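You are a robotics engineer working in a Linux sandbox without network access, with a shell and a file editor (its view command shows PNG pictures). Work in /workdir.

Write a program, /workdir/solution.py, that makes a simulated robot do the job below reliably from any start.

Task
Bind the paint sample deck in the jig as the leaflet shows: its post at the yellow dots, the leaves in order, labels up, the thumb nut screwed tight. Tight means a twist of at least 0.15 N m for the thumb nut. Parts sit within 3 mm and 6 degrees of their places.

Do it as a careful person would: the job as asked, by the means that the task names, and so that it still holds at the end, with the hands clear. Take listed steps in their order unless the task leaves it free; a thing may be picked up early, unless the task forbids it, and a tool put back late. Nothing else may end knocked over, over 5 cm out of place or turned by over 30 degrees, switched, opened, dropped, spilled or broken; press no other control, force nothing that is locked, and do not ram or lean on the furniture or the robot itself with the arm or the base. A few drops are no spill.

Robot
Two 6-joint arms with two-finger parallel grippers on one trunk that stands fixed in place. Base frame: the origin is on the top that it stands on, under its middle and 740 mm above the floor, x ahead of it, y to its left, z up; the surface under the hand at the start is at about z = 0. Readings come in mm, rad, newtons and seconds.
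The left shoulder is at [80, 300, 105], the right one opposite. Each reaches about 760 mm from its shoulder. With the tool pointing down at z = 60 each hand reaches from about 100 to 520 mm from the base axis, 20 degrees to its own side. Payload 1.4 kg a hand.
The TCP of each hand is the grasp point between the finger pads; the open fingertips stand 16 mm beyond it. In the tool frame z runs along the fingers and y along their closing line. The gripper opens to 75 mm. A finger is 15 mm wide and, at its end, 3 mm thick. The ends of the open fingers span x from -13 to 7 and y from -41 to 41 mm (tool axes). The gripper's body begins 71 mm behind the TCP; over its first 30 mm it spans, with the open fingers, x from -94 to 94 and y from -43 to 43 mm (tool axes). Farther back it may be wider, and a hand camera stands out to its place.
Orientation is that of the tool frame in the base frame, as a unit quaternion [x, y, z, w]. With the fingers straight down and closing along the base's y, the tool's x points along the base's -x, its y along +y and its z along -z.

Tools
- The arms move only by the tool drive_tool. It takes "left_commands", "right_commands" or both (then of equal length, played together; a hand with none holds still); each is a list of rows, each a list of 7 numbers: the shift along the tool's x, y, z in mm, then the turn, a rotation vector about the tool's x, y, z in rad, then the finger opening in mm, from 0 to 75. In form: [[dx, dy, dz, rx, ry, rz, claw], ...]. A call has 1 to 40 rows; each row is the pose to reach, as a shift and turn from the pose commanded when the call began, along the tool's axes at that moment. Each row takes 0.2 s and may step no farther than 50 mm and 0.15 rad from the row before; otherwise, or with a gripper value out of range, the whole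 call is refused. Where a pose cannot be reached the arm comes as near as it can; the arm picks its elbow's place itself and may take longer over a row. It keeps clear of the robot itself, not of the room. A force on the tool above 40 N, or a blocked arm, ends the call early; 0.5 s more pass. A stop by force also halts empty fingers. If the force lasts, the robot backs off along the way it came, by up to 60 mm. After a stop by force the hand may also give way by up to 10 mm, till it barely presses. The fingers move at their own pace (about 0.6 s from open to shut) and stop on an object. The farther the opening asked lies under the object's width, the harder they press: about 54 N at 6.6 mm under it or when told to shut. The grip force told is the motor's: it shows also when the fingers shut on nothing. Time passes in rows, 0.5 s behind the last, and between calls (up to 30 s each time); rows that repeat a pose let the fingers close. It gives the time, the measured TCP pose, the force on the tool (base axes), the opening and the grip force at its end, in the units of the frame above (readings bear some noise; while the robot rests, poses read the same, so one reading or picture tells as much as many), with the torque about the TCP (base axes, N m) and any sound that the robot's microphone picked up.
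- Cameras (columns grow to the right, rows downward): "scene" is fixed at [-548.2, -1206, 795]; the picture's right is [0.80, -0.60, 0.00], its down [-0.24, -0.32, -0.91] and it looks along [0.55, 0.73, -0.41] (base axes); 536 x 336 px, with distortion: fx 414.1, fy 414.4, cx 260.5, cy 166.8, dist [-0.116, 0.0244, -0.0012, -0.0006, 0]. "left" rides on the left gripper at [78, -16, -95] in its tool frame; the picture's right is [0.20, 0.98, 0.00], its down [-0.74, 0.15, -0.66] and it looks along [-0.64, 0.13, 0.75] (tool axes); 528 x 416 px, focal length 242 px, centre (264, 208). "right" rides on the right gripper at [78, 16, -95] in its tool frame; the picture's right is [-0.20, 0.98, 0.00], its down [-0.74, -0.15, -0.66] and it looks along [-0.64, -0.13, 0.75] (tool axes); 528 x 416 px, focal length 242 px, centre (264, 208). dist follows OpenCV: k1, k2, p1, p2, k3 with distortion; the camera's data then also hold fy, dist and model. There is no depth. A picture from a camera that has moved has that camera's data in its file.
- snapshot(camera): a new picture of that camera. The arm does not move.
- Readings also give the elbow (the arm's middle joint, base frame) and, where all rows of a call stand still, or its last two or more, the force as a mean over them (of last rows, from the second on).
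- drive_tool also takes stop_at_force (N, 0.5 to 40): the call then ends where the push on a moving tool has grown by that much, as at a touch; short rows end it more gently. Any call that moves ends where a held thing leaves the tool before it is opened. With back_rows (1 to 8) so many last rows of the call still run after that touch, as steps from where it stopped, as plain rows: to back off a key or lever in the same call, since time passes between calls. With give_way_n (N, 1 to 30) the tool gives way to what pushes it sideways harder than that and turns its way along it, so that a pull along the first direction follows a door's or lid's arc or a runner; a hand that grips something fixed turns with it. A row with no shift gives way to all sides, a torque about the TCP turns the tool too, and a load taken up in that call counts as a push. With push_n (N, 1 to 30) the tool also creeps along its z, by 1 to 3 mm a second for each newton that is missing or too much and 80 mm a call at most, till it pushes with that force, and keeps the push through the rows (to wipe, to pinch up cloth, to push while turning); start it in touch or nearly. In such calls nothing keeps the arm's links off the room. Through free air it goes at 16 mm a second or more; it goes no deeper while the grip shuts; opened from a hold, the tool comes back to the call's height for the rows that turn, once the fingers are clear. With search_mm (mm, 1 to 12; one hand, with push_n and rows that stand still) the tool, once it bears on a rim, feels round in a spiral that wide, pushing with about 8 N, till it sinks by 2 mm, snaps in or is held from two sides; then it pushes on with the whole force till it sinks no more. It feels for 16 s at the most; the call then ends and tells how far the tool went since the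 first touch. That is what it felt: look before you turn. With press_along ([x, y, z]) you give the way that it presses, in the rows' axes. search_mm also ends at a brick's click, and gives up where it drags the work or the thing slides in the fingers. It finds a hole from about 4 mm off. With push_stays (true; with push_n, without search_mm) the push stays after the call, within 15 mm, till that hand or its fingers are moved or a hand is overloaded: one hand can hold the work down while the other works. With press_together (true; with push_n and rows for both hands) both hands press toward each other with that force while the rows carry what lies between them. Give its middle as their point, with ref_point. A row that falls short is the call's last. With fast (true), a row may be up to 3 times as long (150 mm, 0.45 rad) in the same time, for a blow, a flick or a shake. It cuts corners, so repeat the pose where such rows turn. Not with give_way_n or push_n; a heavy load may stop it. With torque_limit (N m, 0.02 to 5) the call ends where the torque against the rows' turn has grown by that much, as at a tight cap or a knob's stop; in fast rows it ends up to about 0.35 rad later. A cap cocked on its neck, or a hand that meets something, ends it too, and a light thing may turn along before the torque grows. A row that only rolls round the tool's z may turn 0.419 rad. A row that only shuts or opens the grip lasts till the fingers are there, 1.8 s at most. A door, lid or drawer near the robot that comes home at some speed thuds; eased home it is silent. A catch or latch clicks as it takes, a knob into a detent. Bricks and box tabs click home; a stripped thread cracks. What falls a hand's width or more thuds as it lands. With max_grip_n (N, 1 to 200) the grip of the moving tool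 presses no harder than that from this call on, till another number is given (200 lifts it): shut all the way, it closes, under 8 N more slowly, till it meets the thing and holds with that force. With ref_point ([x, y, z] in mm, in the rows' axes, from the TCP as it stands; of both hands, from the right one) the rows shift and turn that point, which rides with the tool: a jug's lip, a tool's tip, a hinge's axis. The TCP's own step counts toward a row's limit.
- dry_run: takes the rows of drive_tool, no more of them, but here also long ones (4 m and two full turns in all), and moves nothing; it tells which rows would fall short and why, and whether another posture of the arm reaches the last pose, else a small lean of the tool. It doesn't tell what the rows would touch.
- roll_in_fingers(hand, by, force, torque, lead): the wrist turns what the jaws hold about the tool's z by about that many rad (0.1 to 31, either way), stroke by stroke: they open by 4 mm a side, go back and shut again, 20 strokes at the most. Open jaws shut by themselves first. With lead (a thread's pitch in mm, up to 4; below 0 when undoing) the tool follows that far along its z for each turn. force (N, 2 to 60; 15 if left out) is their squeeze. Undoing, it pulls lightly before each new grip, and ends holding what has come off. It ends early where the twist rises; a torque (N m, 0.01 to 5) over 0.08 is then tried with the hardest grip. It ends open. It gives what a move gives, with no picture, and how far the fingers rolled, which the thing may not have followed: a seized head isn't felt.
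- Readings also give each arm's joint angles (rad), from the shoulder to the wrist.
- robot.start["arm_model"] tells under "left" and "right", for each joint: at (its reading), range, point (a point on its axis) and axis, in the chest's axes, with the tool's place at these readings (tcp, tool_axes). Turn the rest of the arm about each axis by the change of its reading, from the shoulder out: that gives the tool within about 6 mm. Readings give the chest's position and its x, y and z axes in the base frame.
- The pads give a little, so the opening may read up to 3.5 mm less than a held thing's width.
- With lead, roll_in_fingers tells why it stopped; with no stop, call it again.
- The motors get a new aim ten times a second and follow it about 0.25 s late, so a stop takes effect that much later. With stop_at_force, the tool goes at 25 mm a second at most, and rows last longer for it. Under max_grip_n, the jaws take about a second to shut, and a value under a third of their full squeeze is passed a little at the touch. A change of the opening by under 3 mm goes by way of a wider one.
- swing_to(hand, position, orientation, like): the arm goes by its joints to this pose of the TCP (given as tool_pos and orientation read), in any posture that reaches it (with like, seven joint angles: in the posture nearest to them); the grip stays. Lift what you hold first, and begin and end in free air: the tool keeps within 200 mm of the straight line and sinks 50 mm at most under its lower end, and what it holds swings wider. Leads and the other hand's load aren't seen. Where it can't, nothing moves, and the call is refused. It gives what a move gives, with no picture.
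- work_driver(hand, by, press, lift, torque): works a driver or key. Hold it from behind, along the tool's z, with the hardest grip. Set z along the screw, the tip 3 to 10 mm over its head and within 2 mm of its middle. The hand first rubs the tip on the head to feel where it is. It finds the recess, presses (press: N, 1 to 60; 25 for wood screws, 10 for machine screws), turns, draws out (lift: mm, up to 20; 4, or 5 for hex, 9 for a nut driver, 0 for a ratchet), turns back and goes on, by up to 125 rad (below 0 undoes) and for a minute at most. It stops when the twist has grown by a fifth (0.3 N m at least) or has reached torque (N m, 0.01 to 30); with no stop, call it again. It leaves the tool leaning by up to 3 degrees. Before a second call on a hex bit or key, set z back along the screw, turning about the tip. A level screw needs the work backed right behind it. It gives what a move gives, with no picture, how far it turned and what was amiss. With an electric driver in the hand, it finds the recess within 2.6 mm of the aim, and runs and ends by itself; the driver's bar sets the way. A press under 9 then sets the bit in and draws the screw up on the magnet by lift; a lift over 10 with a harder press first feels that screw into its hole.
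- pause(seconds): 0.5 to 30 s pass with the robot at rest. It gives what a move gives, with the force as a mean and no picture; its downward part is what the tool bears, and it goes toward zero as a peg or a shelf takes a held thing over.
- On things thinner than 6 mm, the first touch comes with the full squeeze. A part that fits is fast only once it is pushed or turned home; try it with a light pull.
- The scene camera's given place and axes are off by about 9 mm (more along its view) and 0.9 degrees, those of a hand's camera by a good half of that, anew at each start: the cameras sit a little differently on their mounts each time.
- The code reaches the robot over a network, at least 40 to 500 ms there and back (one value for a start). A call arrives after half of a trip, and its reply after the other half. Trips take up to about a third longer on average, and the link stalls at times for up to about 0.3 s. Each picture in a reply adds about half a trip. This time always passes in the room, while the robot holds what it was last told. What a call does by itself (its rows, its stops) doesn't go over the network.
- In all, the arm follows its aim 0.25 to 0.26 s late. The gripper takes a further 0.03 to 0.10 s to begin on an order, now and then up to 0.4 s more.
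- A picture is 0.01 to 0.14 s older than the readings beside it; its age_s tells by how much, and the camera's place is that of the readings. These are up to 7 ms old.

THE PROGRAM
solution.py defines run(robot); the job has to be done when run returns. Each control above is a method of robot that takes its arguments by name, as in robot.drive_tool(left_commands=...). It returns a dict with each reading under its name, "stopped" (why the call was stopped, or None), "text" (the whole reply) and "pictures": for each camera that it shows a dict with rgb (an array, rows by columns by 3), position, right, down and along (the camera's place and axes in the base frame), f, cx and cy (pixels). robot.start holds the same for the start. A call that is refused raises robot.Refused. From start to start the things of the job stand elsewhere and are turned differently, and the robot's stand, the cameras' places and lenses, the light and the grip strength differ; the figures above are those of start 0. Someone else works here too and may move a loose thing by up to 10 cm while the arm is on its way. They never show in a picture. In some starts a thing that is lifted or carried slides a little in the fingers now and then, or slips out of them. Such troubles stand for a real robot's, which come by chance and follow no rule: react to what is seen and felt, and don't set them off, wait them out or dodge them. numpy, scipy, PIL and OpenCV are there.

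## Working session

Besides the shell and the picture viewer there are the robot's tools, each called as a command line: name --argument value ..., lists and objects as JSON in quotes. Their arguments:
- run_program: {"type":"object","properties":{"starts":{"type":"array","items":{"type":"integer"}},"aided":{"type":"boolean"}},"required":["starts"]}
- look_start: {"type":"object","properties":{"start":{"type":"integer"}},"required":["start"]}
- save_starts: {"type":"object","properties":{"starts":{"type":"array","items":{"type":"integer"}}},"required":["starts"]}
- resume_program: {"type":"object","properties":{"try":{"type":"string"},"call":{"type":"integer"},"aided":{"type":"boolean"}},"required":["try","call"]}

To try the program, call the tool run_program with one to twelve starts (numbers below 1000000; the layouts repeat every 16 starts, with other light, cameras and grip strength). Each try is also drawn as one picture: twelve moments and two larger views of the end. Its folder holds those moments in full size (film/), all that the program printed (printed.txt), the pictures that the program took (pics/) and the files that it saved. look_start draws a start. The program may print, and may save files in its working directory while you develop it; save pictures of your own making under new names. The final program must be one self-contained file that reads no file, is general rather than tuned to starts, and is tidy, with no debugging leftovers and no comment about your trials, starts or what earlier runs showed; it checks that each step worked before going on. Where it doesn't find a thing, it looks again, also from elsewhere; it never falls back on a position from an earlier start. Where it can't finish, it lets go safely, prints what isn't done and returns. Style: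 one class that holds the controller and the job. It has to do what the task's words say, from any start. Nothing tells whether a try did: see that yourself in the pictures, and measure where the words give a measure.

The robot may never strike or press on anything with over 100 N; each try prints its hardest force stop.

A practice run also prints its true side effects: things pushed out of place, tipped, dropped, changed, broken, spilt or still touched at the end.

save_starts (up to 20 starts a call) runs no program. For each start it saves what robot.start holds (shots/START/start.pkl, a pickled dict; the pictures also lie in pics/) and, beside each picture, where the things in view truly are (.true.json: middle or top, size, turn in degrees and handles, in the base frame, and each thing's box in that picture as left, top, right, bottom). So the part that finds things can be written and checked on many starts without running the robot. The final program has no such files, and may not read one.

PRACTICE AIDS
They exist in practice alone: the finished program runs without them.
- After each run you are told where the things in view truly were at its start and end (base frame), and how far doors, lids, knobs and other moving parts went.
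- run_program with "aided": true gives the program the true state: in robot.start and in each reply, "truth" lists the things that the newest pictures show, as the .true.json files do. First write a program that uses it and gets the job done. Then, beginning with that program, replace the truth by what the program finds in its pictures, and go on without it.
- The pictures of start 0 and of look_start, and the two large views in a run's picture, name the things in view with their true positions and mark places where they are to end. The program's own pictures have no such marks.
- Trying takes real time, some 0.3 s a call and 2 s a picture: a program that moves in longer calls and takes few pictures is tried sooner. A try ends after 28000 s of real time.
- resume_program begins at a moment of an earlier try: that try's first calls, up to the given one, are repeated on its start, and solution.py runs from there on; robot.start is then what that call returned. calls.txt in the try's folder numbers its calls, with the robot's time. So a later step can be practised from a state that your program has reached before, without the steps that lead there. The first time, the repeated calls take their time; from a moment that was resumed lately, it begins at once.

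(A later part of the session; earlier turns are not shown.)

```bash
cd /workdir && cat src/50_arm.py src/60_see.py
```

```text
# ---------------------------------------------------------------- the controller and the job

OPEN, GAP, SQUEEZE, FIRM = 75.0, 19.0, 25.0, 50.0
PILOT, PRESS, TWIST, STEPS = 3.0, 6.0, 0.3, 30
TIP, PAD = np.array([1.6, 0.0, 16.0]), np.array([1.6, 0.0, 11.0])
MARGIN, LEAST_BEND = 2 * DEG, 25 * DEG
FRICTION = np.array([0.24, 0.6, 0.5, 0.32, 0.32, 0.31]) * DEG
SCATTER = np.array([0.08, 0.15, 0.15, 0.15, 0.1, 0.1]) * DEG
PLAY_WIDTH = 0.15 * DEG
SHIFTED = np.array([2.0, 2.0, 2.0, DEG, DEG, 1.5 * DEG])
LYING = np.array([5.0, 5.0, 8.0, 7 * DEG, 7 * DEG, 8 * DEG])
LEVEL = np.array([1.0, 1.0, 0.05, 0.01, 0.01, 1.0])
FLOOR = np.array([0.15, 0.15, 0.25, 0.15 * DEG, 0.15 * DEG, 0.08 * DEG])

# What the filter holds of each arm, with its first guess and uncertainty: joint offsets, sag, gear play,
# an error that changes from place to place, the arm's place on the trunk and the camera's on its mount.
LOCAL = np.array([0.06, 0.09, 0.09, 0.12, 0.12, 0.12]) * DEG
ARM_GUESS = np.r_[np.zeros(6), np.array([0, -0.3, -0.1, -0.2, -0.7, 0, -0.12, -0.02, -0.02, -0.02, -0.02, 0]) * DEG, np.zeros(18)]
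ARM_SPREAD = np.r_[np.array([0.7, 0.7, 0.7, 3, 3, 3]) * DEG, np.full(6, 0.5 * DEG), np.full(6, 0.07 * DEG), LOCAL,
                   4.0, 4.0, 4.0, np.full(3, 0.3 * DEG), 4.0, 4.0, 7.0, np.full(3, 0.45 * DEG)]


# Places from which to look over the table: the arm, the tool's x, y, z and its heading in degrees.
LOOKOUTS = [(0, 230, 255, 170, -10), (1, 330, -190, 170, 10), (1, 190, -220, 150, 10), (1, 460, -200, 150, 10),
            (1, 230, -290, 150, -85), (1, 180, -190, 150, 100), (1, 250, -60, 160, 30), (0, 260, 90, 160, -20),
            (0, 250, 400, 160, 20), (0, 170, 150, 150, -80), (0, 200, 300, 150, 85)]


def in_work_area(points):
    """Whether points lie over the table, short of the leaflet."""
    return (np.abs(points[..., :2] - (360, 70)) < (320, 470)).all(-1) & ~(points[..., :2] > (465, -80)).all(-1)


def require(condition, trouble):
    if not condition:
        raise RuntimeError(trouble)


class DeckBinder:
    def __init__(self, robot):
        self.robot = robot
        self.state, self.spread = np.zeros(0), np.zeros((0, 0))
        self.arms = [self.make_arm(name) for name in ("left", "right")]
        self.things = [self.make_thing(*entry) for entry in THINGS]
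        self.jig, self.post, *self.parts = self.things
        self.back, self.washer, self.nut = self.parts[0], self.parts[-2], self.parts[-1]
        self.stack, self.due, self.tub_x = [], self.back, 222.0
        self.random = np.random.default_rng(0)
        self.take_readings(robot.start)
        for arm in self.arms:
            arm.lever = forward(arm, arm.rest)[1][:3]

    def make_slots(self, guess, sigma):
        first = len(self.state)
        self.state = np.r_[self.state, guess]
        self.spread = np.diag(np.r_[np.diag(self.spread), np.square(sigma)])
        return np.arange(first, len(self.state))

    def make_arm(self, name):
        start = self.robot.start
        model, picture = start["arm_model"][name], start["pictures"][name]
        chest = pose(start["chest position"], np.transpose(start["chest axes"]))
        real = length(np.array(model["axis"])) > 0.5
        low, high = np.array(model["range"])[real].T
        low[2] = max(low[2], LEAST_BEND)

        def frame(place, axes):
            return pose(place, Rotation.from_matrix(np.transpose(axes)).as_matrix())

        camera = frame(picture["position"], [picture[axis] for axis in ("right", "down", "along")])
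        rest = np.array(model["at"])[real]
        return SimpleNamespace(
            name=name, rest=rest, low=low, high=high, point=carry(chest, np.array(model["point"])[real]),
            axis=unit(np.array(model["axis"])[real]) @ chest[:3, :3].T, home=chest @ frame(model["tcp"], model["tool_axes"]),
            mount=inverse(self.read_pose(start, name)) @ camera, slots=self.make_slots(ARM_GUESS, ARM_SPREAD),
            q=rest, lag=np.zeros(6), side=np.zeros(6), band=np.array([-FRICTION, FRICTION]),
            aim=OPEN, width=OPEN, span=0.0, held=None, source=None, view=None, calibrated=False)

    def make_thing(self, name, shape, probes):
        return SimpleNamespace(name=name, shape=shape, probes=probes, round=shape is WASHER or shape is NUT,
                               width={"washer": 22.0, "thumb nut": 26.0}.get(name, 46.0), height=13.0 if shape is NUT else THICK,
                               base=None, parent=None, last=None, sought=set(), rounds=0, tries=0, slots=self.make_slots(np.zeros(6), np.zeros(6)))

    # ------------------------------------------------------------ readings and motion

    @staticmethod
    def read_pose(reply, name):
        return pose(reply[name + "_tool_pos"], Rotation.from_quat(reply[name + "_orientation"]).as_matrix())

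    @staticmethod
    def fell_short(reply):
        return bool(reply["stopped"]) or "out of reach" in reply["text"]

    def take_readings(self, reply):
        for arm in self.arms:
            q = solve(arm, self.read_pose(reply, arm.name), arm.q, -8 * DEG)
            moved = q - arm.q
            arm.q, arm.lag, arm.width = q, arm.lag - moved, reply[arm.name + "_width"]
            if np.abs(moved).max() > 0.04 * DEG:
                arm.side = np.clip(arm.side + moved / PLAY_WIDTH, -1, 1)
                keep, local = np.exp(-length(moved) / (25 * DEG)), arm.slots[18:24]
                self.state[local] *= keep
                self.spread[local] *= keep
                self.spread[:, local] *= keep
                self.spread[local, local] += (1 - keep ** 2) * LOCAL ** 2
        return reply

    def tool(self, arm, state=None, q=None):
        """Where the tool truly is at these joint readings. The joints' offsets cost little in place at the rest pose."""
        q = arm.q if q is None else q
        offset, sag, play, local, stand = (self.state if state is None else state)[arm.slots[:30]].reshape(5, 6)
        error = offset + sag * forward(arm, q)[1][2] / 300 + play * arm.side + local
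        axes = turn(stand[3:])
        shift = stand[:3] - arm.lever @ offset + arm.home[:3, 3] - axes @ arm.home[:3, 3]
        return pose(shift, axes) @ forward(arm, q + error)[0]

    def posture(self, arm, goal, seed=None, margin=MARGIN):
        """The joint readings that truly put the tool at a pose. Both they and the true angles keep within the limits."""
        q = solve(arm, goal, seed, margin)
        goal = forward(arm, q)[0]
        for _ in range(2):
            q = solve(arm, goal @ inverse(self.tool(arm, q=q)) @ forward(arm, q)[0], q, margin)
        return q

    def reaches(self, arm, *goals, margin=MARGIN):
        misses = (step_of(inverse(goal) @ self.tool(arm, q=self.posture(arm, goal, margin=margin))) for goal in goals)
        return all(length(miss[:3]) < 1.5 and length(miss[3:]) < 0.3 * DEG for miss in misses)

    @staticmethod
    def loads(arm, q):
        """How much more than usual each joint's friction is: the shoulder's grows with the reach."""
        return np.array([1, 0.1 + abs(forward(arm, q)[1][2, 1]) / 320, 1, 1, 1, 1])

    def follow(self, arm, postures, width=None, touching=False, **options):
        """Moves through the postures, each joint's command leading by what its friction takes."""
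        arm.aim = arm.aim if width is None else width
        start, q, lag, commands = arm.q, arm.q, arm.lag, []
        for goal in postures:
            moving, band = np.abs(goal - q) > 0.03 * DEG, arm.band * self.loads(arm, goal)
            lag = np.where(moving, np.where(goal > q, band[1], band[0]), (lag + band.mean(0)) / 2)
            q = np.where(moving, goal, q)
            commands.append(np.clip(q + lag, arm.low + 1e-3, arm.high - 1e-3))
        reply = self.send(arm, commands, **options)
        if not touching and len(postures) <= 3 and not self.fell_short(reply):
            for row, asked in enumerate((q < start, q > start)):
                arm.band[row] += 0.3 * asked * np.clip(arm.lag / self.loads(arm, q) - arm.band[row], -FRICTION, FRICTION)
        return reply

    def send(self, arm, commands, **options):
        """Sends commanded postures as rows, in as few calls as the limits on rows allow."""
        while True:
            back, rows, last = inverse(forward(arm, arm.q + arm.lag)[0]), [], np.zeros(6)
            for command in commands[:40]:
                step = step_of(back @ forward(arm, command)[0])
                if length(step[3:]) > 2.4:
                    break
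                n = int(max(length(step[:3] - last[:3]) / 48, length(step[3:] - last[3:]) / 0.146)) + 1
                if len(rows) + n > 40:
                    break
                rows += [[*map(float, last + (step - last) * (i + 1) / n), float(arm.aim)] for i in range(n)]
                last, reached, commands = step, command, commands[1:]
            arm.lag = reached - arm.q
            reply = self.take_readings(self.robot.drive_tool(**{arm.name + "_commands": rows}, **options))
            if self.fell_short(reply):
                self.resume(arm, reply)
            if arm.held and arm.width < arm.span - 5:
                self.lose(arm.held, "slipped out of the fingers")
            if self.fell_short(reply) or not commands:
                return reply

    def resume(self, arm, reply):
        """Commands the pose at which the arm stands, so that the command is known again."""
        arm.lag = np.zeros(6)
        with contextlib.suppress(self.robot.Refused):
            self.take_readings(self.robot.swing_to(hand=arm.name, position=reply[arm.name + "_tool_pos"], orientation=reply[
                arm.name + "_orientation"], like=reply[arm.name + "_joint angles"]))

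    def line(self, arm, start, goal, q, stride=25.0):
        """Postures along a straight line of the tool."""
        step = step_of(inverse(start) @ goal)
        n = int(max(length(step[:3]) / stride, length(step[3:]) / (0.004 * stride))) + 1
        postures = []
        for i in range(1, n + 1):
            q = self.posture(arm, start @ nudge(step * i / n), q, MARGIN / 3)
            postures.append(q)
        return postures

    def slide(self, arm, goal, stride=25.0, **options):
        return self.follow(arm, self.line(arm, self.tool(arm), goal, arm.q, stride), **options)

    def arc(self, arm, first, last):
        """Postures from one to another by the joints, without a dip between them."""
        J = forward(arm, (first + last) / 2)[1]
        n = int(max(length(J[:3] @ (last - first)) / 38, length(J[3:] @ (last - first)) / 0.125, np.abs(last - first).max() / 0.14)) + 1
        z_first, z_last = (forward(arm, q)[0][2, 3] for q in (first, last))
        postures = []
        for share in np.r_[np.arange(1, n) / n, 1 - 0.3 / n, 1.0]:
            q = first + share * (last - first)
            T = forward(arm, q)[0]
            postures.append(solve(arm, raised(T, z_first + share * (z_last - z_first) - T[2, 3]), q, MARGIN / 2))
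        return postures

    def intrusion(self, points):
        """How far points reach into the room that is left to the leaflet ahead, and to the tub on the right."""
        x, y, z = points.T
        return np.array([np.minimum(y + 105, x - 385 - 0.5 * z).max(), np.min([x - self.tub_x, -330 - y, 100 - z], axis=0).max()])

    def route(self, arm, goal, height=82.0):
        """Postures that lift hand and load to a height, go over to the goal and down to it. A wide swing is drawn in."""
        start, points = self.tool(arm), hand_points(arm.width if arm.held else OPEN)
        if arm.held:
            points = np.r_[points, carry(inverse(self.in_hand(arm)), arm.held.shape.point)]
        above_start, above_goal = (raised(T, max(0.0, height - carry(T, points)[:, 2].min())) for T in (start, goal))
        allowed = np.maximum(self.intrusion(carry(above_start, points)), self.intrusion(carry(above_goal, points))).clip(0) + 5

        def excess(way):
            return max(0.0, *((self.intrusion(carry(self.tool(arm, q=q), points)) - allowed).max() for q in way))

        postures = [arm.q] + (self.line(arm, start, above_start, arm.q) if above_start[2, 3] > start[2, 3] + 3 else [])
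        first, last = postures[-1], self.posture(arm, above_goal)
        way = self.arc(arm, first, last)
        halfway = forward(arm, way[len(way) // 2])[0]
        for share in (1.0, 0.85, 0.7, 0.55):
            if excess(way) > 0:
                halfway[:2, 3] = share * (start + goal)[:2, 3] / 2 + (1 - share) * arm.point[0, :2]
                middle = solve(arm, halfway, (first + last) / 2, MARGIN)
                way = min(way, self.arc(arm, first, middle) + self.arc(arm, middle, last), key=excess)
        if above_goal[2, 3] > goal[2, 3]:
            way += self.line(arm, above_goal, goal, last, 15.0)
        return postures[1:] + way

    def travel(self, arm, goal, height=82.0, **options):
        postures = self.route(arm, goal, height)
        reply = self.follow(arm, postures, **options)
        require(not self.fell_short(reply) or np.abs(arm.q - postures[-1]).max() < 3 * DEG, f"the {arm.name} arm's way is blocked")

    def point_rates(self, arm, point):
        """How each joint moves a point of the tool and turns the tool."""
        T, J = forward(arm, arm.q)
        return np.vstack([J[:3] + np.cross(J[3:].T, T[:3, :3] @ point).T, J[3:]])

    def sink_way(self, arm, point):
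        """How the shoulder moves a point of the tool for each millimetre that it lifts it."""
        rate = self.point_rates(arm, point)[:3, 1]
        return rate / rate[2]

    def sink(self, arm, point, depth):
        """Lowers a point of the tool by the shoulder alone, while their friction holds the other joints still."""
        step = -depth / self.point_rates(arm, point)[2, 1] * np.eye(6)[1]
        self.follow(arm, [arm.q + share * step for share in np.linspace(0, 1, int(abs(depth) / 2) + 3)[1:]], touching=True)

    def settle(self, arm, goal, point, across, down, angle, tries):
        """Brings a point of the tool onto its goal in small steps, moving only the joints that are worth it.

        Its miss across is taken along the way that it would sink.
        """
        scale = np.diag(1 / np.array([across, across, down, angle, angle, angle]))
        scale[:2, 2] = -self.sink_way(arm, point)[:2] / across
        for _ in range(tries):
            T, J = self.tool(arm), scale @ self.point_rates(arm, point)
            miss = scale @ np.r_[carry(goal, point) - carry(T, point), turn_of(goal[:3, :3] @ T[:3, :3].T)]
            if max(length(miss[:2]), abs(miss[2]), length(miss[3:])) < 1:
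                return
            plans = []
            for used in itertools.product((0, 1), repeat=6):
                step = np.linalg.solve((J * used).T @ (J * used) + np.eye(6) / (3 * DEG) ** 2, (J * used).T @ miss)
                step = np.clip(arm.q + step, arm.low + MARGIN / 3, arm.high - MARGIN / 3) - arm.q
                doubt = SCATTER * used * np.where(step * arm.side < 0, 1.5, 1.0)
                plans.append((((J @ step - miss) ** 2).sum() + 0.25 * ((J * doubt) ** 2).sum(), step))
            step = min(plans, key=lambda plan: plan[0])[1]
            if np.abs(step).max() < 0.03 * DEG:
                return
            play = self.state[arm.slots[12:18]] * (np.sign(step) - arm.side) * (step != 0)
            self.follow(arm, [arm.q + step - play] * 2)
    # ------------------------------------------------------------ what is known of things

    def placed(self, thing, state=None):
        """A thing's pose in the base frame; it rides with its parent, a hand or the jig."""
        state = self.state if state is None else state
        return self.frame_of(thing.parent, state) @ thing.base @ nudge(state[thing.slots])

    def frame_of(self, parent, state=None):
        if parent is None:
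            return np.eye(4)
        return self.placed(parent, state) if parent is self.jig else self.tool(parent, state)

    def camera(self, arm, state=None):
        state = self.state if state is None else state
        return self.tool(arm, state) @ arm.mount @ nudge(state[arm.slots[30:]])

    def assume(self, thing, T, sigma, parent=None):
        """Forgets what was known of a thing and takes it to be at a pose, give or take sigma."""
        thing.base, thing.parent = inverse(self.frame_of(parent)) @ T, parent
        self.state[thing.slots] = self.spread[thing.slots] = self.spread[:, thing.slots] = 0
        self.loosen(thing, sigma)

    def loosen(self, thing, sigma):
        self.spread[thing.slots, thing.slots] += np.square(sigma)

    def linearise(self, predict, slots, state):
        T = predict(state)
        rates, back = np.zeros((6, len(state))), inverse(T)
        for i in slots:
            rates[:, i] = step_of(back @ predict(state + 1e-5 * (np.arange(len(state)) == i))) / 1e-5
        return T, rates

    def learn(self, predict, slots, fit, floor, limit=np.inf):
        """Kalman update with a fitted pose, unless its surprise exceeds the limit. Tells whether it was made."""
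        soften = np.linalg.inv(np.eye(6) + fit.curvature * np.square(floor))
        curvature, slope = soften @ fit.curvature, soften @ fit.slope
        state = self.state
        for _ in range(3):
            T, rates = self.linearise(predict, slots, state)
            miss = step_of(inverse(T) @ fit.pose) + rates @ (state - self.state)
            relief = np.linalg.inv(np.eye(6) + curvature @ rates @ self.spread @ rates.T)
            pull = relief @ (curvature @ miss - slope)
            state = self.state + self.spread @ rates.T @ pull
        if pull @ (miss - np.linalg.solve(curvature + 1e-3 * np.eye(6), slope)) > limit:
            return False
        link = self.spread @ rates.T
        self.state, self.spread = state, self.spread - link @ relief @ curvature @ link.T
        self.spread = (self.spread + self.spread.T) / 2
        return True

    # ------------------------------------------------------------ looking

    def picture(self, arm, reply=None):
        reply = reply or self.robot.snapshot(camera=arm.name)
        view = make_view(reply["pictures"][arm.name])
        view.arm, arm.view = arm, view
        if not arm.calibrated and arm.width > OPEN - 2:
            arm.calibrated = self.calibrate_mount(arm, view)
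        to_camera = inverse(self.camera(arm))
        view.blocked = silhouette(view, hand_shape(arm.width), to_camera @ self.tool(arm), 3)
        red, _, blue = np.median(view.rgb[view.blocked > 0], axis=0) + 1  # the grey hand tells the colour cast
        view.rgb = view.rgb * np.float32((red / blue) ** np.array([-0.4, 0.0, 0.4]))
        load = silhouette(view, arm.held.shape, to_camera @ self.placed(arm.held), 2) if arm.held else 0
        view.past_load = masked(view, view.blocked | load)
        return view

    def calibrate_mount(self, arm, view):
        """Learns how the camera sits on the gripper from the outline of the open fingers."""
        def predict(state):
            return inverse(self.camera(arm, state)) @ self.tool(arm, state)

        shape = hand_shape(arm.width)
        T, rates = self.linearise(predict, arm.slots[30:], self.state)
        spread, best = rates @ self.spread @ rates.T, None
        for attempt in range(40):
            start = T @ nudge(self.random.multivariate_normal(np.zeros(6), spread) * min(attempt, 1.3))
            fit = fit_edges(view, shape, start, spread, 20, lambda T: finger_edges(view, shape, T))
            if fit and (best is None or fit.quality > best.quality):
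                best = fit
            if best and best.quality > 0.8:
                break
        return bool(best) and best.quality > 0.6 and self.learn(predict, arm.slots[30:], best, FLOOR)
```

```bash
cd /workdir && cat src/62_track.py src/70_find.py src/72_plan.py; cat tails/log.py tails/j3.py
```

```text
    def fit_thing(self, view, thing, start, spread, coarse, reach=5):
        """Fits a thing's edges near a pose, if wanted its colours first. Gives the fit only where both agree."""
        to_camera = inverse(self.camera(view.arm))
        others = [(other.shape, to_camera @ self.placed(other)) for other in (self.jig, self.due)
                  if other is not thing and other.base is not None and (other is self.jig or other.parent)]

        def select(T):
            return visible_edges(view, thing.shape, T, others)

        plain, probes = view if thing is view.arm.held else view.past_load, thing.probes
        if thing is self.jig:
            probes = [(colour, weight, points[~hidden_by(thing.shape, points, inverse(start)[:3, 3])]) for colour, weight, points in probes]
            probes = [probe for probe in probes if len(probe[2]) > 2]
        if coarse:
            start = colour_fit(plain, probes, start, spread, self.random)
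        fit = fit_edges(view, thing.shape, start, spread, reach, select)
        if fit is None:
            return None
        (score,), (shown,) = colour_score(plain, probes, fit.pose[None])
        fit.colour, fit.shown = score / max(shown, 0.05), shown
        aslant = thing.round * min(1.0, tilt_of(inverse(to_camera) @ fit.pose) / (16 * DEG)) ** 2
        fit.merit = (fit.quality - 0.3) * fit.colour * np.sqrt(shown) * (1 - 0.25 * aslant)
        return fit if fit.quality > 0.5 and shown > 0.1 and (fit.colour > 0.2 or (thing.round and fit.quality > 0.75)) else None

    def relative(self, view, thing):
        """A thing's pose before the camera as a function of the filter's state, and the slots that this depends on."""
        slots = np.unique(np.r_[view.arm.slots, thing.slots, thing.parent.slots if thing.parent else []]).astype(int)
        return (lambda state: inverse(self.camera(view.arm, state)) @ self.placed(thing, state)), slots

    def best_fit(self, view, thing, T, spread, best=None):
        """Fits a thing in ever wider ways, until a fit is good."""
        tries = (0.3, False, 5), (1.0, True, 5), (1.0, False, 10), (1.0, True, 5), (2.0, False, 16), (2.0, True, 5)
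        for slack, coarse, reach in tries[:1 if thing is self.post else None]:
            if best and best.quality > 0.75:
                break
            fit = self.fit_thing(view, thing, T, spread + np.diag(np.square(slack * SHIFTED)), coarse, reach)
            if fit and (best is None or fit.quality > best.quality + 0.03):
                best = fit
        return best

    def track(self, view, thing):
        """Finds a thing in the picture near where it is expected, and learns from that."""
        predict, slots = self.relative(view, thing)
        if colour_score(view, thing.probes, predict(self.state)[None])[1][0] < 0.2:
            return None
        T, rates = self.linearise(predict, slots, self.state)
        best = self.best_fit(view, thing, T, rates @ self.spread @ rates.T)
        if thing is self.post:
            return best if best and best.quality > 0.7 and self.learn(predict, slots, best, FLOOR, 16) else None
        if best and not self.learn(predict, slots, best, FLOOR, 25):
            self.loosen(thing, 3 * (SHIFTED * LEVEL if thing is self.jig else SHIFTED))
            self.learn(predict, slots, best, FLOOR)
        return best

    def search(self, view, thing, poses, spread, variants):
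        """Sound fits of a thing, the best first, from variants of the likeliest of many poses."""
        to_camera, fits = inverse(self.camera(view.arm)), []
        score = colour_score(view if thing is view.arm.held else view.past_load, thing.probes, to_camera @ poses)[0]
        for _ in range(4):
            i = score.argmax()
            if score[i] < 0.2:
                break
            fits += [self.fit_thing(view, thing, to_camera @ poses[i] @ variant, spread, True) for variant in variants]
            score[length(poses[:, :3, 3] - poses[i, :3, 3]) < (15 if thing.round else 30)] = -1
        fits = sorted((fit for fit in fits if fit and fit.colour > 0.35), key=lambda fit: -fit.merit)
        fits = [self.best_fit(view, thing, fit.pose, spread, fit) for fit in fits[:4]]
        least = (1.2 if thing.round or thing is self.back else 1.45) - 0.1 * min(thing.rounds, 2)
        return sorted((fit for fit in fits if fit.quality > 0.6 and fit.quality + fit.colour > least), key=lambda fit: -fit.merit)

    def spot(self, view, thing):
        """Seeks a thing anywhere on the table in this picture. The nut, and a part that was lost, may lie aslant."""
        colour, _, points = thing.probes[0]
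        v, u = np.nonzero(cv2.blur(likeness(view.past_load, colour), (3, 3)) > 0.5)
        camera, height = self.camera(view.arm), 0.0 if thing is self.jig else 16.0
        rays = np.c_[(np.c_[u, v] - view.centre) / view.f, np.ones(len(u))] @ camera[:3, :3].T
        rays /= np.minimum(rays[:, 2:], -1e-3)
        ways = rays * (height + points[0, 2] - camera[2, 3])
        near = np.flatnonzero((length(ways) < (350 if thing.round else 480)) & in_work_area(camera[:3, 3] + ways))
        if len(near) < 25:
            return False
        n, lost = 2500 if thing.round else 8000, thing.last is not None and thing is not self.jig
        aslant = lost * (self.random.random(n) < 0.7)
        axes = Rotation.from_rotvec(np.outer(self.random.uniform(-np.pi, np.pi, n), UP)) * Rotation.from_rotvec(
            self.random.normal(size=(n, 3)) * np.outer(aslant * (not thing.round), (20 * DEG, 10 * DEG, 0)))
        heights = height + points[0, 2] + aslant * self.random.uniform(-12, 50, n)
        poses = np.tile(np.eye(4), (n, 1, 1))
        poses[:, :3, :3] = axes.as_matrix()
        poses[:, :3, 3] = camera[:3, 3] + rays[self.random.choice(near, n)] * (heights - camera[2, 3])[:, None] - axes.apply(
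            points[self.random.integers(len(points), size=n)])
        variants = [np.eye(4), flat(0, 0, 0, 0 if thing.round else np.pi)]
        if thing is self.nut or (lost and thing.round):
            variants += [pose(-5 * UP, turn(axis)) @ pose(5 * UP) for axis in ring(0, 0, 0, 35 * DEG, 6)]
        sigma = LYING * LEVEL if thing is self.jig else LYING * (1, 1, 1, 2, 2, 1) if lost and not thing.round else LYING
        for fit in self.search(view, thing, poses, np.diag(np.square(sigma + SHIFTED * 2)), variants):
            T = camera @ fit.pose
            if unit(fit.pose[:3, 3]) @ fit.pose[:3, 2] < -0.35 and in_work_area(T[:3, 3]) and -15 < T[2, 3] < 90 and tilt_of(T) < 60 * DEG:
                mark, shown = colour_score(view.past_load, thing.probes[-1:], fit.pose[None])
                marked = mark > -0.7 * shown - 0.01 and (thing.rounds or shown > 0.45 * abs(thing.probes[-1][1]))
                lean = 1 + 1.5 * (lost or thing is self.nut)
                self.assume(thing, flat(*T[:2, 3], height, heading_of(T)), sigma * (3, 3, 1 + 2 * lost, lean, lean, 1))
                if fit.shown > 0.6 and marked and self.learn(*self.relative(view, thing), fit, FLOOR, 25):
                    return True
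                thing.base = None
                break
        return False

    def regain(self, view, thing):
        """Seeks the held part where it may have slid or swung to in the fingers."""
        T, pivot = self.placed(thing), pose(carry(self.in_hand(view.arm), PAD))
        sigma = np.array([6, 6, 6, 8 * DEG, 15 * DEG, (70 if view.arm.span < 10 else 8) * DEG])
        poses = scatter(T @ pivot, np.diag(np.square(sigma)), 6000, self.random)[0] @ inverse(pivot)
        for fit in self.search(view, thing, poses, np.diag(np.square(3 * SHIFTED)), [np.eye(4)]):
            found = self.camera(view.arm) @ fit.pose
            if distance_to(thing.shape, carry(inverse(found) @ self.tool(view.arm), [PAD]))[0] < 12:
                self.assume(thing, found, 3 * SHIFTED, view.arm)
                self.learn(*self.relative(view, thing), fit, FLOOR)
                print("  REGAINED", (step_of(inverse(T) @ found) / (1, 1, 1, DEG, DEG, DEG)).round())  # DEV
                return fit
        return None

    def lose(self, thing, trouble):
        """Gives up what was believed of a thing's place, and the step in hand with it."""
        thing.last, thing.sought = thing.last if thing.base is None else self.placed(thing)[:3, 3], set()
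        for part in self.parts:
            if part is thing or (part.parent is thing and part not in self.stack):
                part.base = part.parent = None
        for arm in self.arms:
            arm.held = None if arm.held is thing else arm.held
        thing.base = None
        raise RuntimeError(f"the {thing.name} {trouble}")

    def confirm(self, arm, thing):
        """Looks at a part before it is gripped. Tells whether it lies as believed, or else was found anew near by."""
        view = self.picture(arm)
        fit = self.track(view, thing)
        if fit and fit.quality > (0.6 if thing in (self.back, self.washer) else 0.85) - 0.05 * thing.tries:
            return True
        thing.last = self.placed(thing)[:3, 3]
        if not self.spot(view, thing):
            self.lose(thing, "isn't where it was")
        return False

    def lookout(self, arm, x, y, z, heading):
        """The most upright tool pose that the arm reaches at this place, if any."""
        axis = np.cross(unit((x, y, 0) - arm.point[0] * (1, 1, 0)), UP)
        poses = (pose((x, y, z), turn(axis * lean * DEG)) @ pointing_down(0, 0, 0, heading * DEG) for lean in range(0, 61, 5))
        return next((T for T in poses if self.intrusion(carry(T, hand_points(OPEN))).max() < 0 and self.reaches(
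            arm, T, margin=4 * DEG)), None)

    def park(self, arm):
        """Sends an arm back to its own side, clear of everything. Tells whether it had to move."""
        x, y, z = self.tool(arm)[:3, 3]
        away = y / arm.point[0, 1] < 0.8 or x > 330 or z < 90
        if away:
            self.travel(arm, pointing_down(250, arm.point[0, 1], 130), 95)
        return away

    def make_room(self, arm):
        return self.park(self.arms[arm is self.arms[0]])

    def survey(self, place, stray):
        """Looks for all that isn't yet in the jig from one place, or from somewhere near it."""
        arm = self.arms[place[0]]
        goal = self.lookout(arm, *place[1:] + stray * self.random.uniform(-1, 1, 4) * (40, 40, 15, 25))
        for thing in self.things:
            thing.sought.add(place)
        if goal is None:
            return
        if goal[1, 3] / arm.point[0, 1] < 0.6:
            self.make_room(arm)
        self.travel(arm, goal, 105, width=None if arm.held else OPEN)
        view = self.picture(arm)
        for thing in (self.jig, *self.parts):
            if thing.parent is None:
                (self.spot if thing.base is None else self.track)(view, thing)

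    def find(self, thing):
        """Looks round the table until the thing's place is known, first near where it was last."""
        places = LOOKOUTS if thing.last is None else sorted(LOOKOUTS, key=lambda place: length(
            thing.last[:2] - carry(flat(*place[1:4], place[4] * DEG), (30, 0, 0))[:2]))
        for place in places:
            if thing.base is None and place not in thing.sought:
                self.survey(place, thing.rounds > 0)
        thing.sought, thing.rounds = set(), thing.rounds + 1 if thing.base is None else 0
        require(thing.base is not None, f"the {thing.name} isn't to be seen")

    # ------------------------------------------------------------ planning

    def seat(self, thing):
        """The pose at which a part belongs."""
        jig, height = self.placed(self.jig), JIG_BED + THICK * len(self.stack) + thing.height
        if thing is self.back:
            return jig @ flat(0, 0, height)
        x, y, _ = (inverse(jig) @ self.placed(self.post))[:3, 3]
        return jig @ flat(x, y, height) if thing.round else jig @ flat(x, y, height, y / 115) @ flat(-POST_X, 0, 0)

    def offset(self, thing):
        """How far from their places a part's hole and its other end are, in the jig's axes."""
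        points = np.array([(x * (not thing.round), 0, -thing.height) for x in (POST_X, -POST_X)])
        return carry(inverse(self.seat(thing)) @ self.placed(thing), points) - points

    def sits(self, thing):
        """Whether a part lies in its place; the nut may still be at the start of the thread."""
        off = self.offset(thing)
        if thing is self.nut:
            return length((off[0] - 3 * UP) / (3.5, 3.5, 6)) < 1 and tilt_of(self.placed(thing)) < 12 * DEG
        if off[:, 2].max() > (1.5 if thing is self.back else 4.0 if thing.round else 2.5) + 0.4 * thing.tries:
            return False
        return (length(off / (2.5, 2.5, 4.5)) < (1, 1.4)).all()

    def facing(self, arm, thing, T, grip, lead=0.0):
        """The tool's pose that holds a part at a pose; round parts are turned as suits the arm."""
        if not thing.round:
            return T @ grip
        dx, dy = T[:2, 3] - arm.point[0, :2]
        return T @ flat(0, 0, 0, np.arctan2(dy, dx) + lead + np.pi - heading_of(T @ grip)) @ grip

    @staticmethod
    def span(thing, grip):
        """How wide a part is where it is gripped: the back cover may be taken by its post."""
        return 6.0 if carry(grip, TIP)[2] > 10 else thing.width

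    def grips(self, thing, T, awkward=False):
        """The arms and the tool poses (in its frame) with which to hold a part that lies at a pose, best first.

        For a part that lies awkwardly there are more, in an order that varies from try to try.
        """
        rises, steepest = (0, 2.7)[:1 + awkward], 80 if awkward and thing is self.nut else 35
        if thing.round:
            holds = [(0, (-6 if thing is self.nut else 0.5) + rise, heading, rise / 2) for rise in rises for heading in range(0, 360, 20)]
        else:
            holds = [(x, rise, heading, rise / 2 + abs(x - 18) / 30) for rise in rises for heading in (0, 180)
                     for x in (18, 34, 0, -20, -40, 52, -56, 70, -70)[:None if awkward else 1]]
        if thing is self.back:
            holds += [(POST_X, 25, heading, np.cos(heading * DEG) ** 2 - 1.5) for heading in range(0, 360, 20)]
        inward, hand, options = unit((self.placed(self.jig) - T)[:2, 3]), hand_points(thing.width + GAP)[::5], []
        for arm, (x, z, heading, cost), pitch in itertools.product(self.arms, holds, range(-steepest * awkward, steepest + 1, 5)):
            grip = pointing_down(x, 0, z, heading * DEG, pitch * DEG) @ pose(-PAD)
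            tool = T @ grip
            stretch, body, camera = length(carry(tool, [ORIGIN, -90 * UP, arm.mount[:3, 3]])[:, :2] - arm.point[0, :2])
            if stretch < 620 and tool[1, 3] / arm.point[0, 1] > -0.5 and tool[2, 2] < -0.7:
                cost += stretch / 100 + abs(pitch - 9) / 10 + 8 * abs(tool[2, 1]) + tool[:2, 0] @ inward
                cost += self.intrusion(carry(tool, hand)).clip(0).sum() / 15 + (max(0, 145 - body) + max(0, 88 - camera)) / 5
                options.append((cost + awkward * thing.tries * self.random.random(), arm, grip))
        return [option[1:] for option in sorted(options, key=lambda option: option[0])]

    def obstacles(self, thing):
        return [other for other in (self.jig, *self.parts[len(self.stack):]) if other.base is not None and other is not thing]

    def gap(self, points, thing):
        """How near points come to any thing but this one."""
        return min(distance_to(other.shape, carry(inverse(self.placed(other)), points)).min() for other in self.obstacles(thing))

    def can_take(self, arm, thing, T, grip, margin, opening=GAP, room=1.0):
        """Whether the arm reaches a part at a pose with a grip, the hand keeping off the table and other things."""
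        tool = T @ grip
        wide, shut = (carry(tool, hand_points(self.span(thing, grip) + extra)) for extra in (opening, -6))
        if wide[:, 2].min() < -6 or self.intrusion(wide)[1] > 6 * (1 - room) or self.gap(wide, thing) < room or self.gap(shut, thing) < room - 1.5:
            return False
        return self.reaches(arm, tool, raised(tool, 25), margin=margin)

    def keeps_clear(self, arm, tool):
        """Whether the arm gets to a tool pose without meeting the robot itself."""
        back, worst = inverse(forward(arm, arm.q + arm.lag)[0]), pose(4 * unit(arm.point[0] - 200 * UP - tool[:3, 3])) @ tool
        rows = [[*map(float, step_of(back @ forward(arm, q)[0])), OPEN] for q in self.route(arm, worst)[::-2][::-1]]
        text = self.robot.dry_run(**{arm.name + "_commands": rows[-40:]})["text"]
        if "every row" not in text: print("  dry", text[text.find("("):][:90])  # DEV
        return self.keeps_clear(arm, tool) if "other arm" in text and self.make_room(arm) else "would meet" not in text

    def can_seat(self, arm, thing, grip, margin):
        """Whether the arm brings a part into its place with this grip, the fingers passing the jig's guides."""
        tool = self.facing(arm, thing, self.seat(thing), grip)
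        hand = carry(inverse(self.placed(self.jig)) @ raised(tool, 4), hand_points(self.span(thing, grip) + GAP - 4))
        return distance_to(self.jig.shape, hand).min() > 0 and self.reaches(
            arm, tool, raised(tool, 42 - THICK * len(self.stack)), margin=margin)

    def sweep(self, arm, grip):
        """The leads between which an arm can turn the nut on the post with this grip."""
        ends = []
        for step in (10 * DEG, -10 * DEG):
            lead = 0.0
            while abs(lead) < 105 * DEG and self.reaches(
                    arm, self.facing(arm, self.nut, raised(self.seat(self.nut), 10), grip, lead + step), margin=3 * DEG):
                lead += step
            ends.append(lead)
        return ends

    def direct_grips(self, thing, T, margin):
        """The arms and grips that bring a part from a pose straight into the jig."""
        return ((arm, grip, GAP) for arm, grip in self.grips(thing, T)
                if self.can_seat(arm, thing, grip, margin) and self.can_take(arm, thing, T, grip, margin))

    def any_grips(self, thing, T):
        """The arms, grips and openings with which a part can be taken: first for the way into the jig, then ever tighter."""
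        if thing.tries % 4 < 3:
            yield from self.direct_grips(thing, T, 5 * DEG)
            yield from self.direct_grips(thing, T, 3 * DEG)
        grips = dict(enumerate(self.grips(thing, T, True)))
        for margin, opening, room in ((5, GAP, 1.0), (3, 11.0, 1.0), (2, 11.0, -1.0), (1, 9.0, -2.5)):
            for i, (arm, grip) in list(grips.items()):
                if self.can_take(arm, thing, T, grip, margin * DEG, opening, room):
                    yield *grips.pop(i), opening

    def plan(self, thing):
        T = self.placed(thing)
        if T[1, 3] < -335 and T[0, 3] < 260:  # the tub can't begin where a part lies
            self.tub_x = max(self.tub_x, T[0, 3] + 25)
        return next((option for option in self.any_grips(thing, T) if self.keeps_clear(option[0], T @ option[1])),
                    None) or self.lose(thing, "is out of reach")

    def stage(self, arm, thing):
        """The tool's pose at a free place on the table, if may be one from which the held part can go into the jig."""
        grip, ahead, free = self.in_hand(arm), heading_of(self.placed(self.jig)), []
        if thing.round:  # it rights itself when it's put down a little aslant
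            pitch = np.arctan2(-grip[2, 0], -grip[2, 2]) - 10 * DEG
            grip = grip @ pose(PAD, turn((0, 0.5 * pitch, 0))) @ pose(-PAD)
        outline = ring(0, 0, 0, 30) if thing.round else np.r_[border(80, 30), grid((-10, 45, 4), (-45, 45))]
        places = [flat(x, y, thing.height, ahead + heading * DEG) for x in range(170, 351, 30) for y in range(-80, 81, 20)
                  for heading in ((0, -80, 80) if thing.round else range(-180, 180, 30))]
        for T in sorted(places, key=lambda T: length(T[:2, 3] - (250, -30)) + 40 * abs(wrap(heading_of(T) - ahead))):
            points, tool = carry(T, outline), self.facing(arm, thing, T, grip, heading_of(T) - ahead)
            if (np.abs(points[:, :2] - (265, -10)) < (140, 112)).all() and self.gap(points + 3 * UP, thing) > 8 and self.reaches(
                    arm, tool, raised(tool, 20), margin=3 * DEG):
                if any(self.direct_grips(thing, T, 5 * DEG)):
                    return tool
                free.append(tool)
                if len(free) > 25:
                    break
        return free[0] if free else arm.source
import pickle as _pk, traceback as _tb, time as _time
np.set_printoptions(precision=2,suppress=True,linewidth=200)
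class Logger:
    def __init__(s,r):
        s.r=r; s._l={}; s.start=r.start; s.Refused=r.Refused; s.f=open('log.pkl','wb'); s.n=0; s.t=r.start.get('time_s',0); s.truth={}; s.put('start',{},r.start)
    def put(s,name,kw,rep):
        d=dict(rep)
        if d.get('pictures'): d['pictures']={c:{**p,'rgb':cv2.imencode('.png',np.ascontiguousarray(p['rgb']),[cv2.IMWRITE_PNG_COMPRESSION,1])[1].tobytes()} for c,p in d['pictures'].items()}
        s.t=d.get('time_s',s.t); s.last={**getattr(s,'_l',{}),**rep} if name!='start' else dict(rep); s._l=s.last
        tr=d.get('truth') or []
        for t in (tr['things'] if isinstance(tr,dict) else tr): s.truth[t['name']]=t
        _pk.dump((name,kw,d),s.f); s.f.flush()
    def __getattr__(s,name):
        def call(**kw):
            try: rep=getattr(s.r,name)(**kw)
            except s.Refused as e:
                s.put(name,kw,{'refused':str(e)}); print('REFUSED',name,str(e)[:200]); raise
            s.n+=1; s.put(name,kw,rep)
            if s.n>1100: raise KeyError('ABORT')
            if rep.get('stopped'): print('  #%d STOP'%s.n,name,str(rep['stopped'])[:160])
            return rep
        return call
import builtins as _bi, base64 as _b64
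_dev=open('dev.txt','w')
def print(*a,**k): _bi.print(*a,file=_dev,flush=True)
def say(*a): print(*a); _bi.print(*a)
def restore(R,blob):
    b=DeckBinder.__new__(DeckBinder); b.__dict__.update(_pk.loads(_b64.b64decode(blob))); b.robot=R
    for t,(n,shape,probes) in zip(b.things,THINGS):
        if t is not b.jig: t.shape,t.probes=shape,probes
    return b
def _report(b,tag,fits):
    th=b.due; e=step_of(inverse(b.seat(th))@b.placed(th)); o=b.offset(th)
    entry=JIG_STOP-JIG_BED if th is b.back else POST_HEIGHT-THICK*(len(b.stack)-1)
    t=getattr(b.robot,'truth',{}).get({'washer':'black washer'}.get(th.name,th.name.replace(' leaf',' sample leaf')))
    print('   ',b.robot.n,tag,' '.join('%d/%d/%d'%(len(f.index),f.quality*100,f.colour*100) if f else '-' for f in fits),(o[0]-(0,0,entry*(tag in('aside','over','low','aim','sunk','up')))).round(1),(e[3:5] if th.round else e[3:])/DEG//.1*.1,*((t['centre'],t['yaw']) if t else ()))
DeckBinder.report=_report
_add=DeckBinder.add
def _add2(b,thing):
    print(thing.name,'call',b.robot.n,'t',round(b.robot.t),'cpu',round(_time.process_time()))
    return _add(b,thing)
DeckBinder.add=_add2
def run(robot):
    R=Logger(robot)
    try: DeckBinder(R).bind()
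    except Exception: say(_tb.format_exc()[-900:])
    print('END call',R.n,'t',round(R.t),'cpu',round(_time.process_time()))
```

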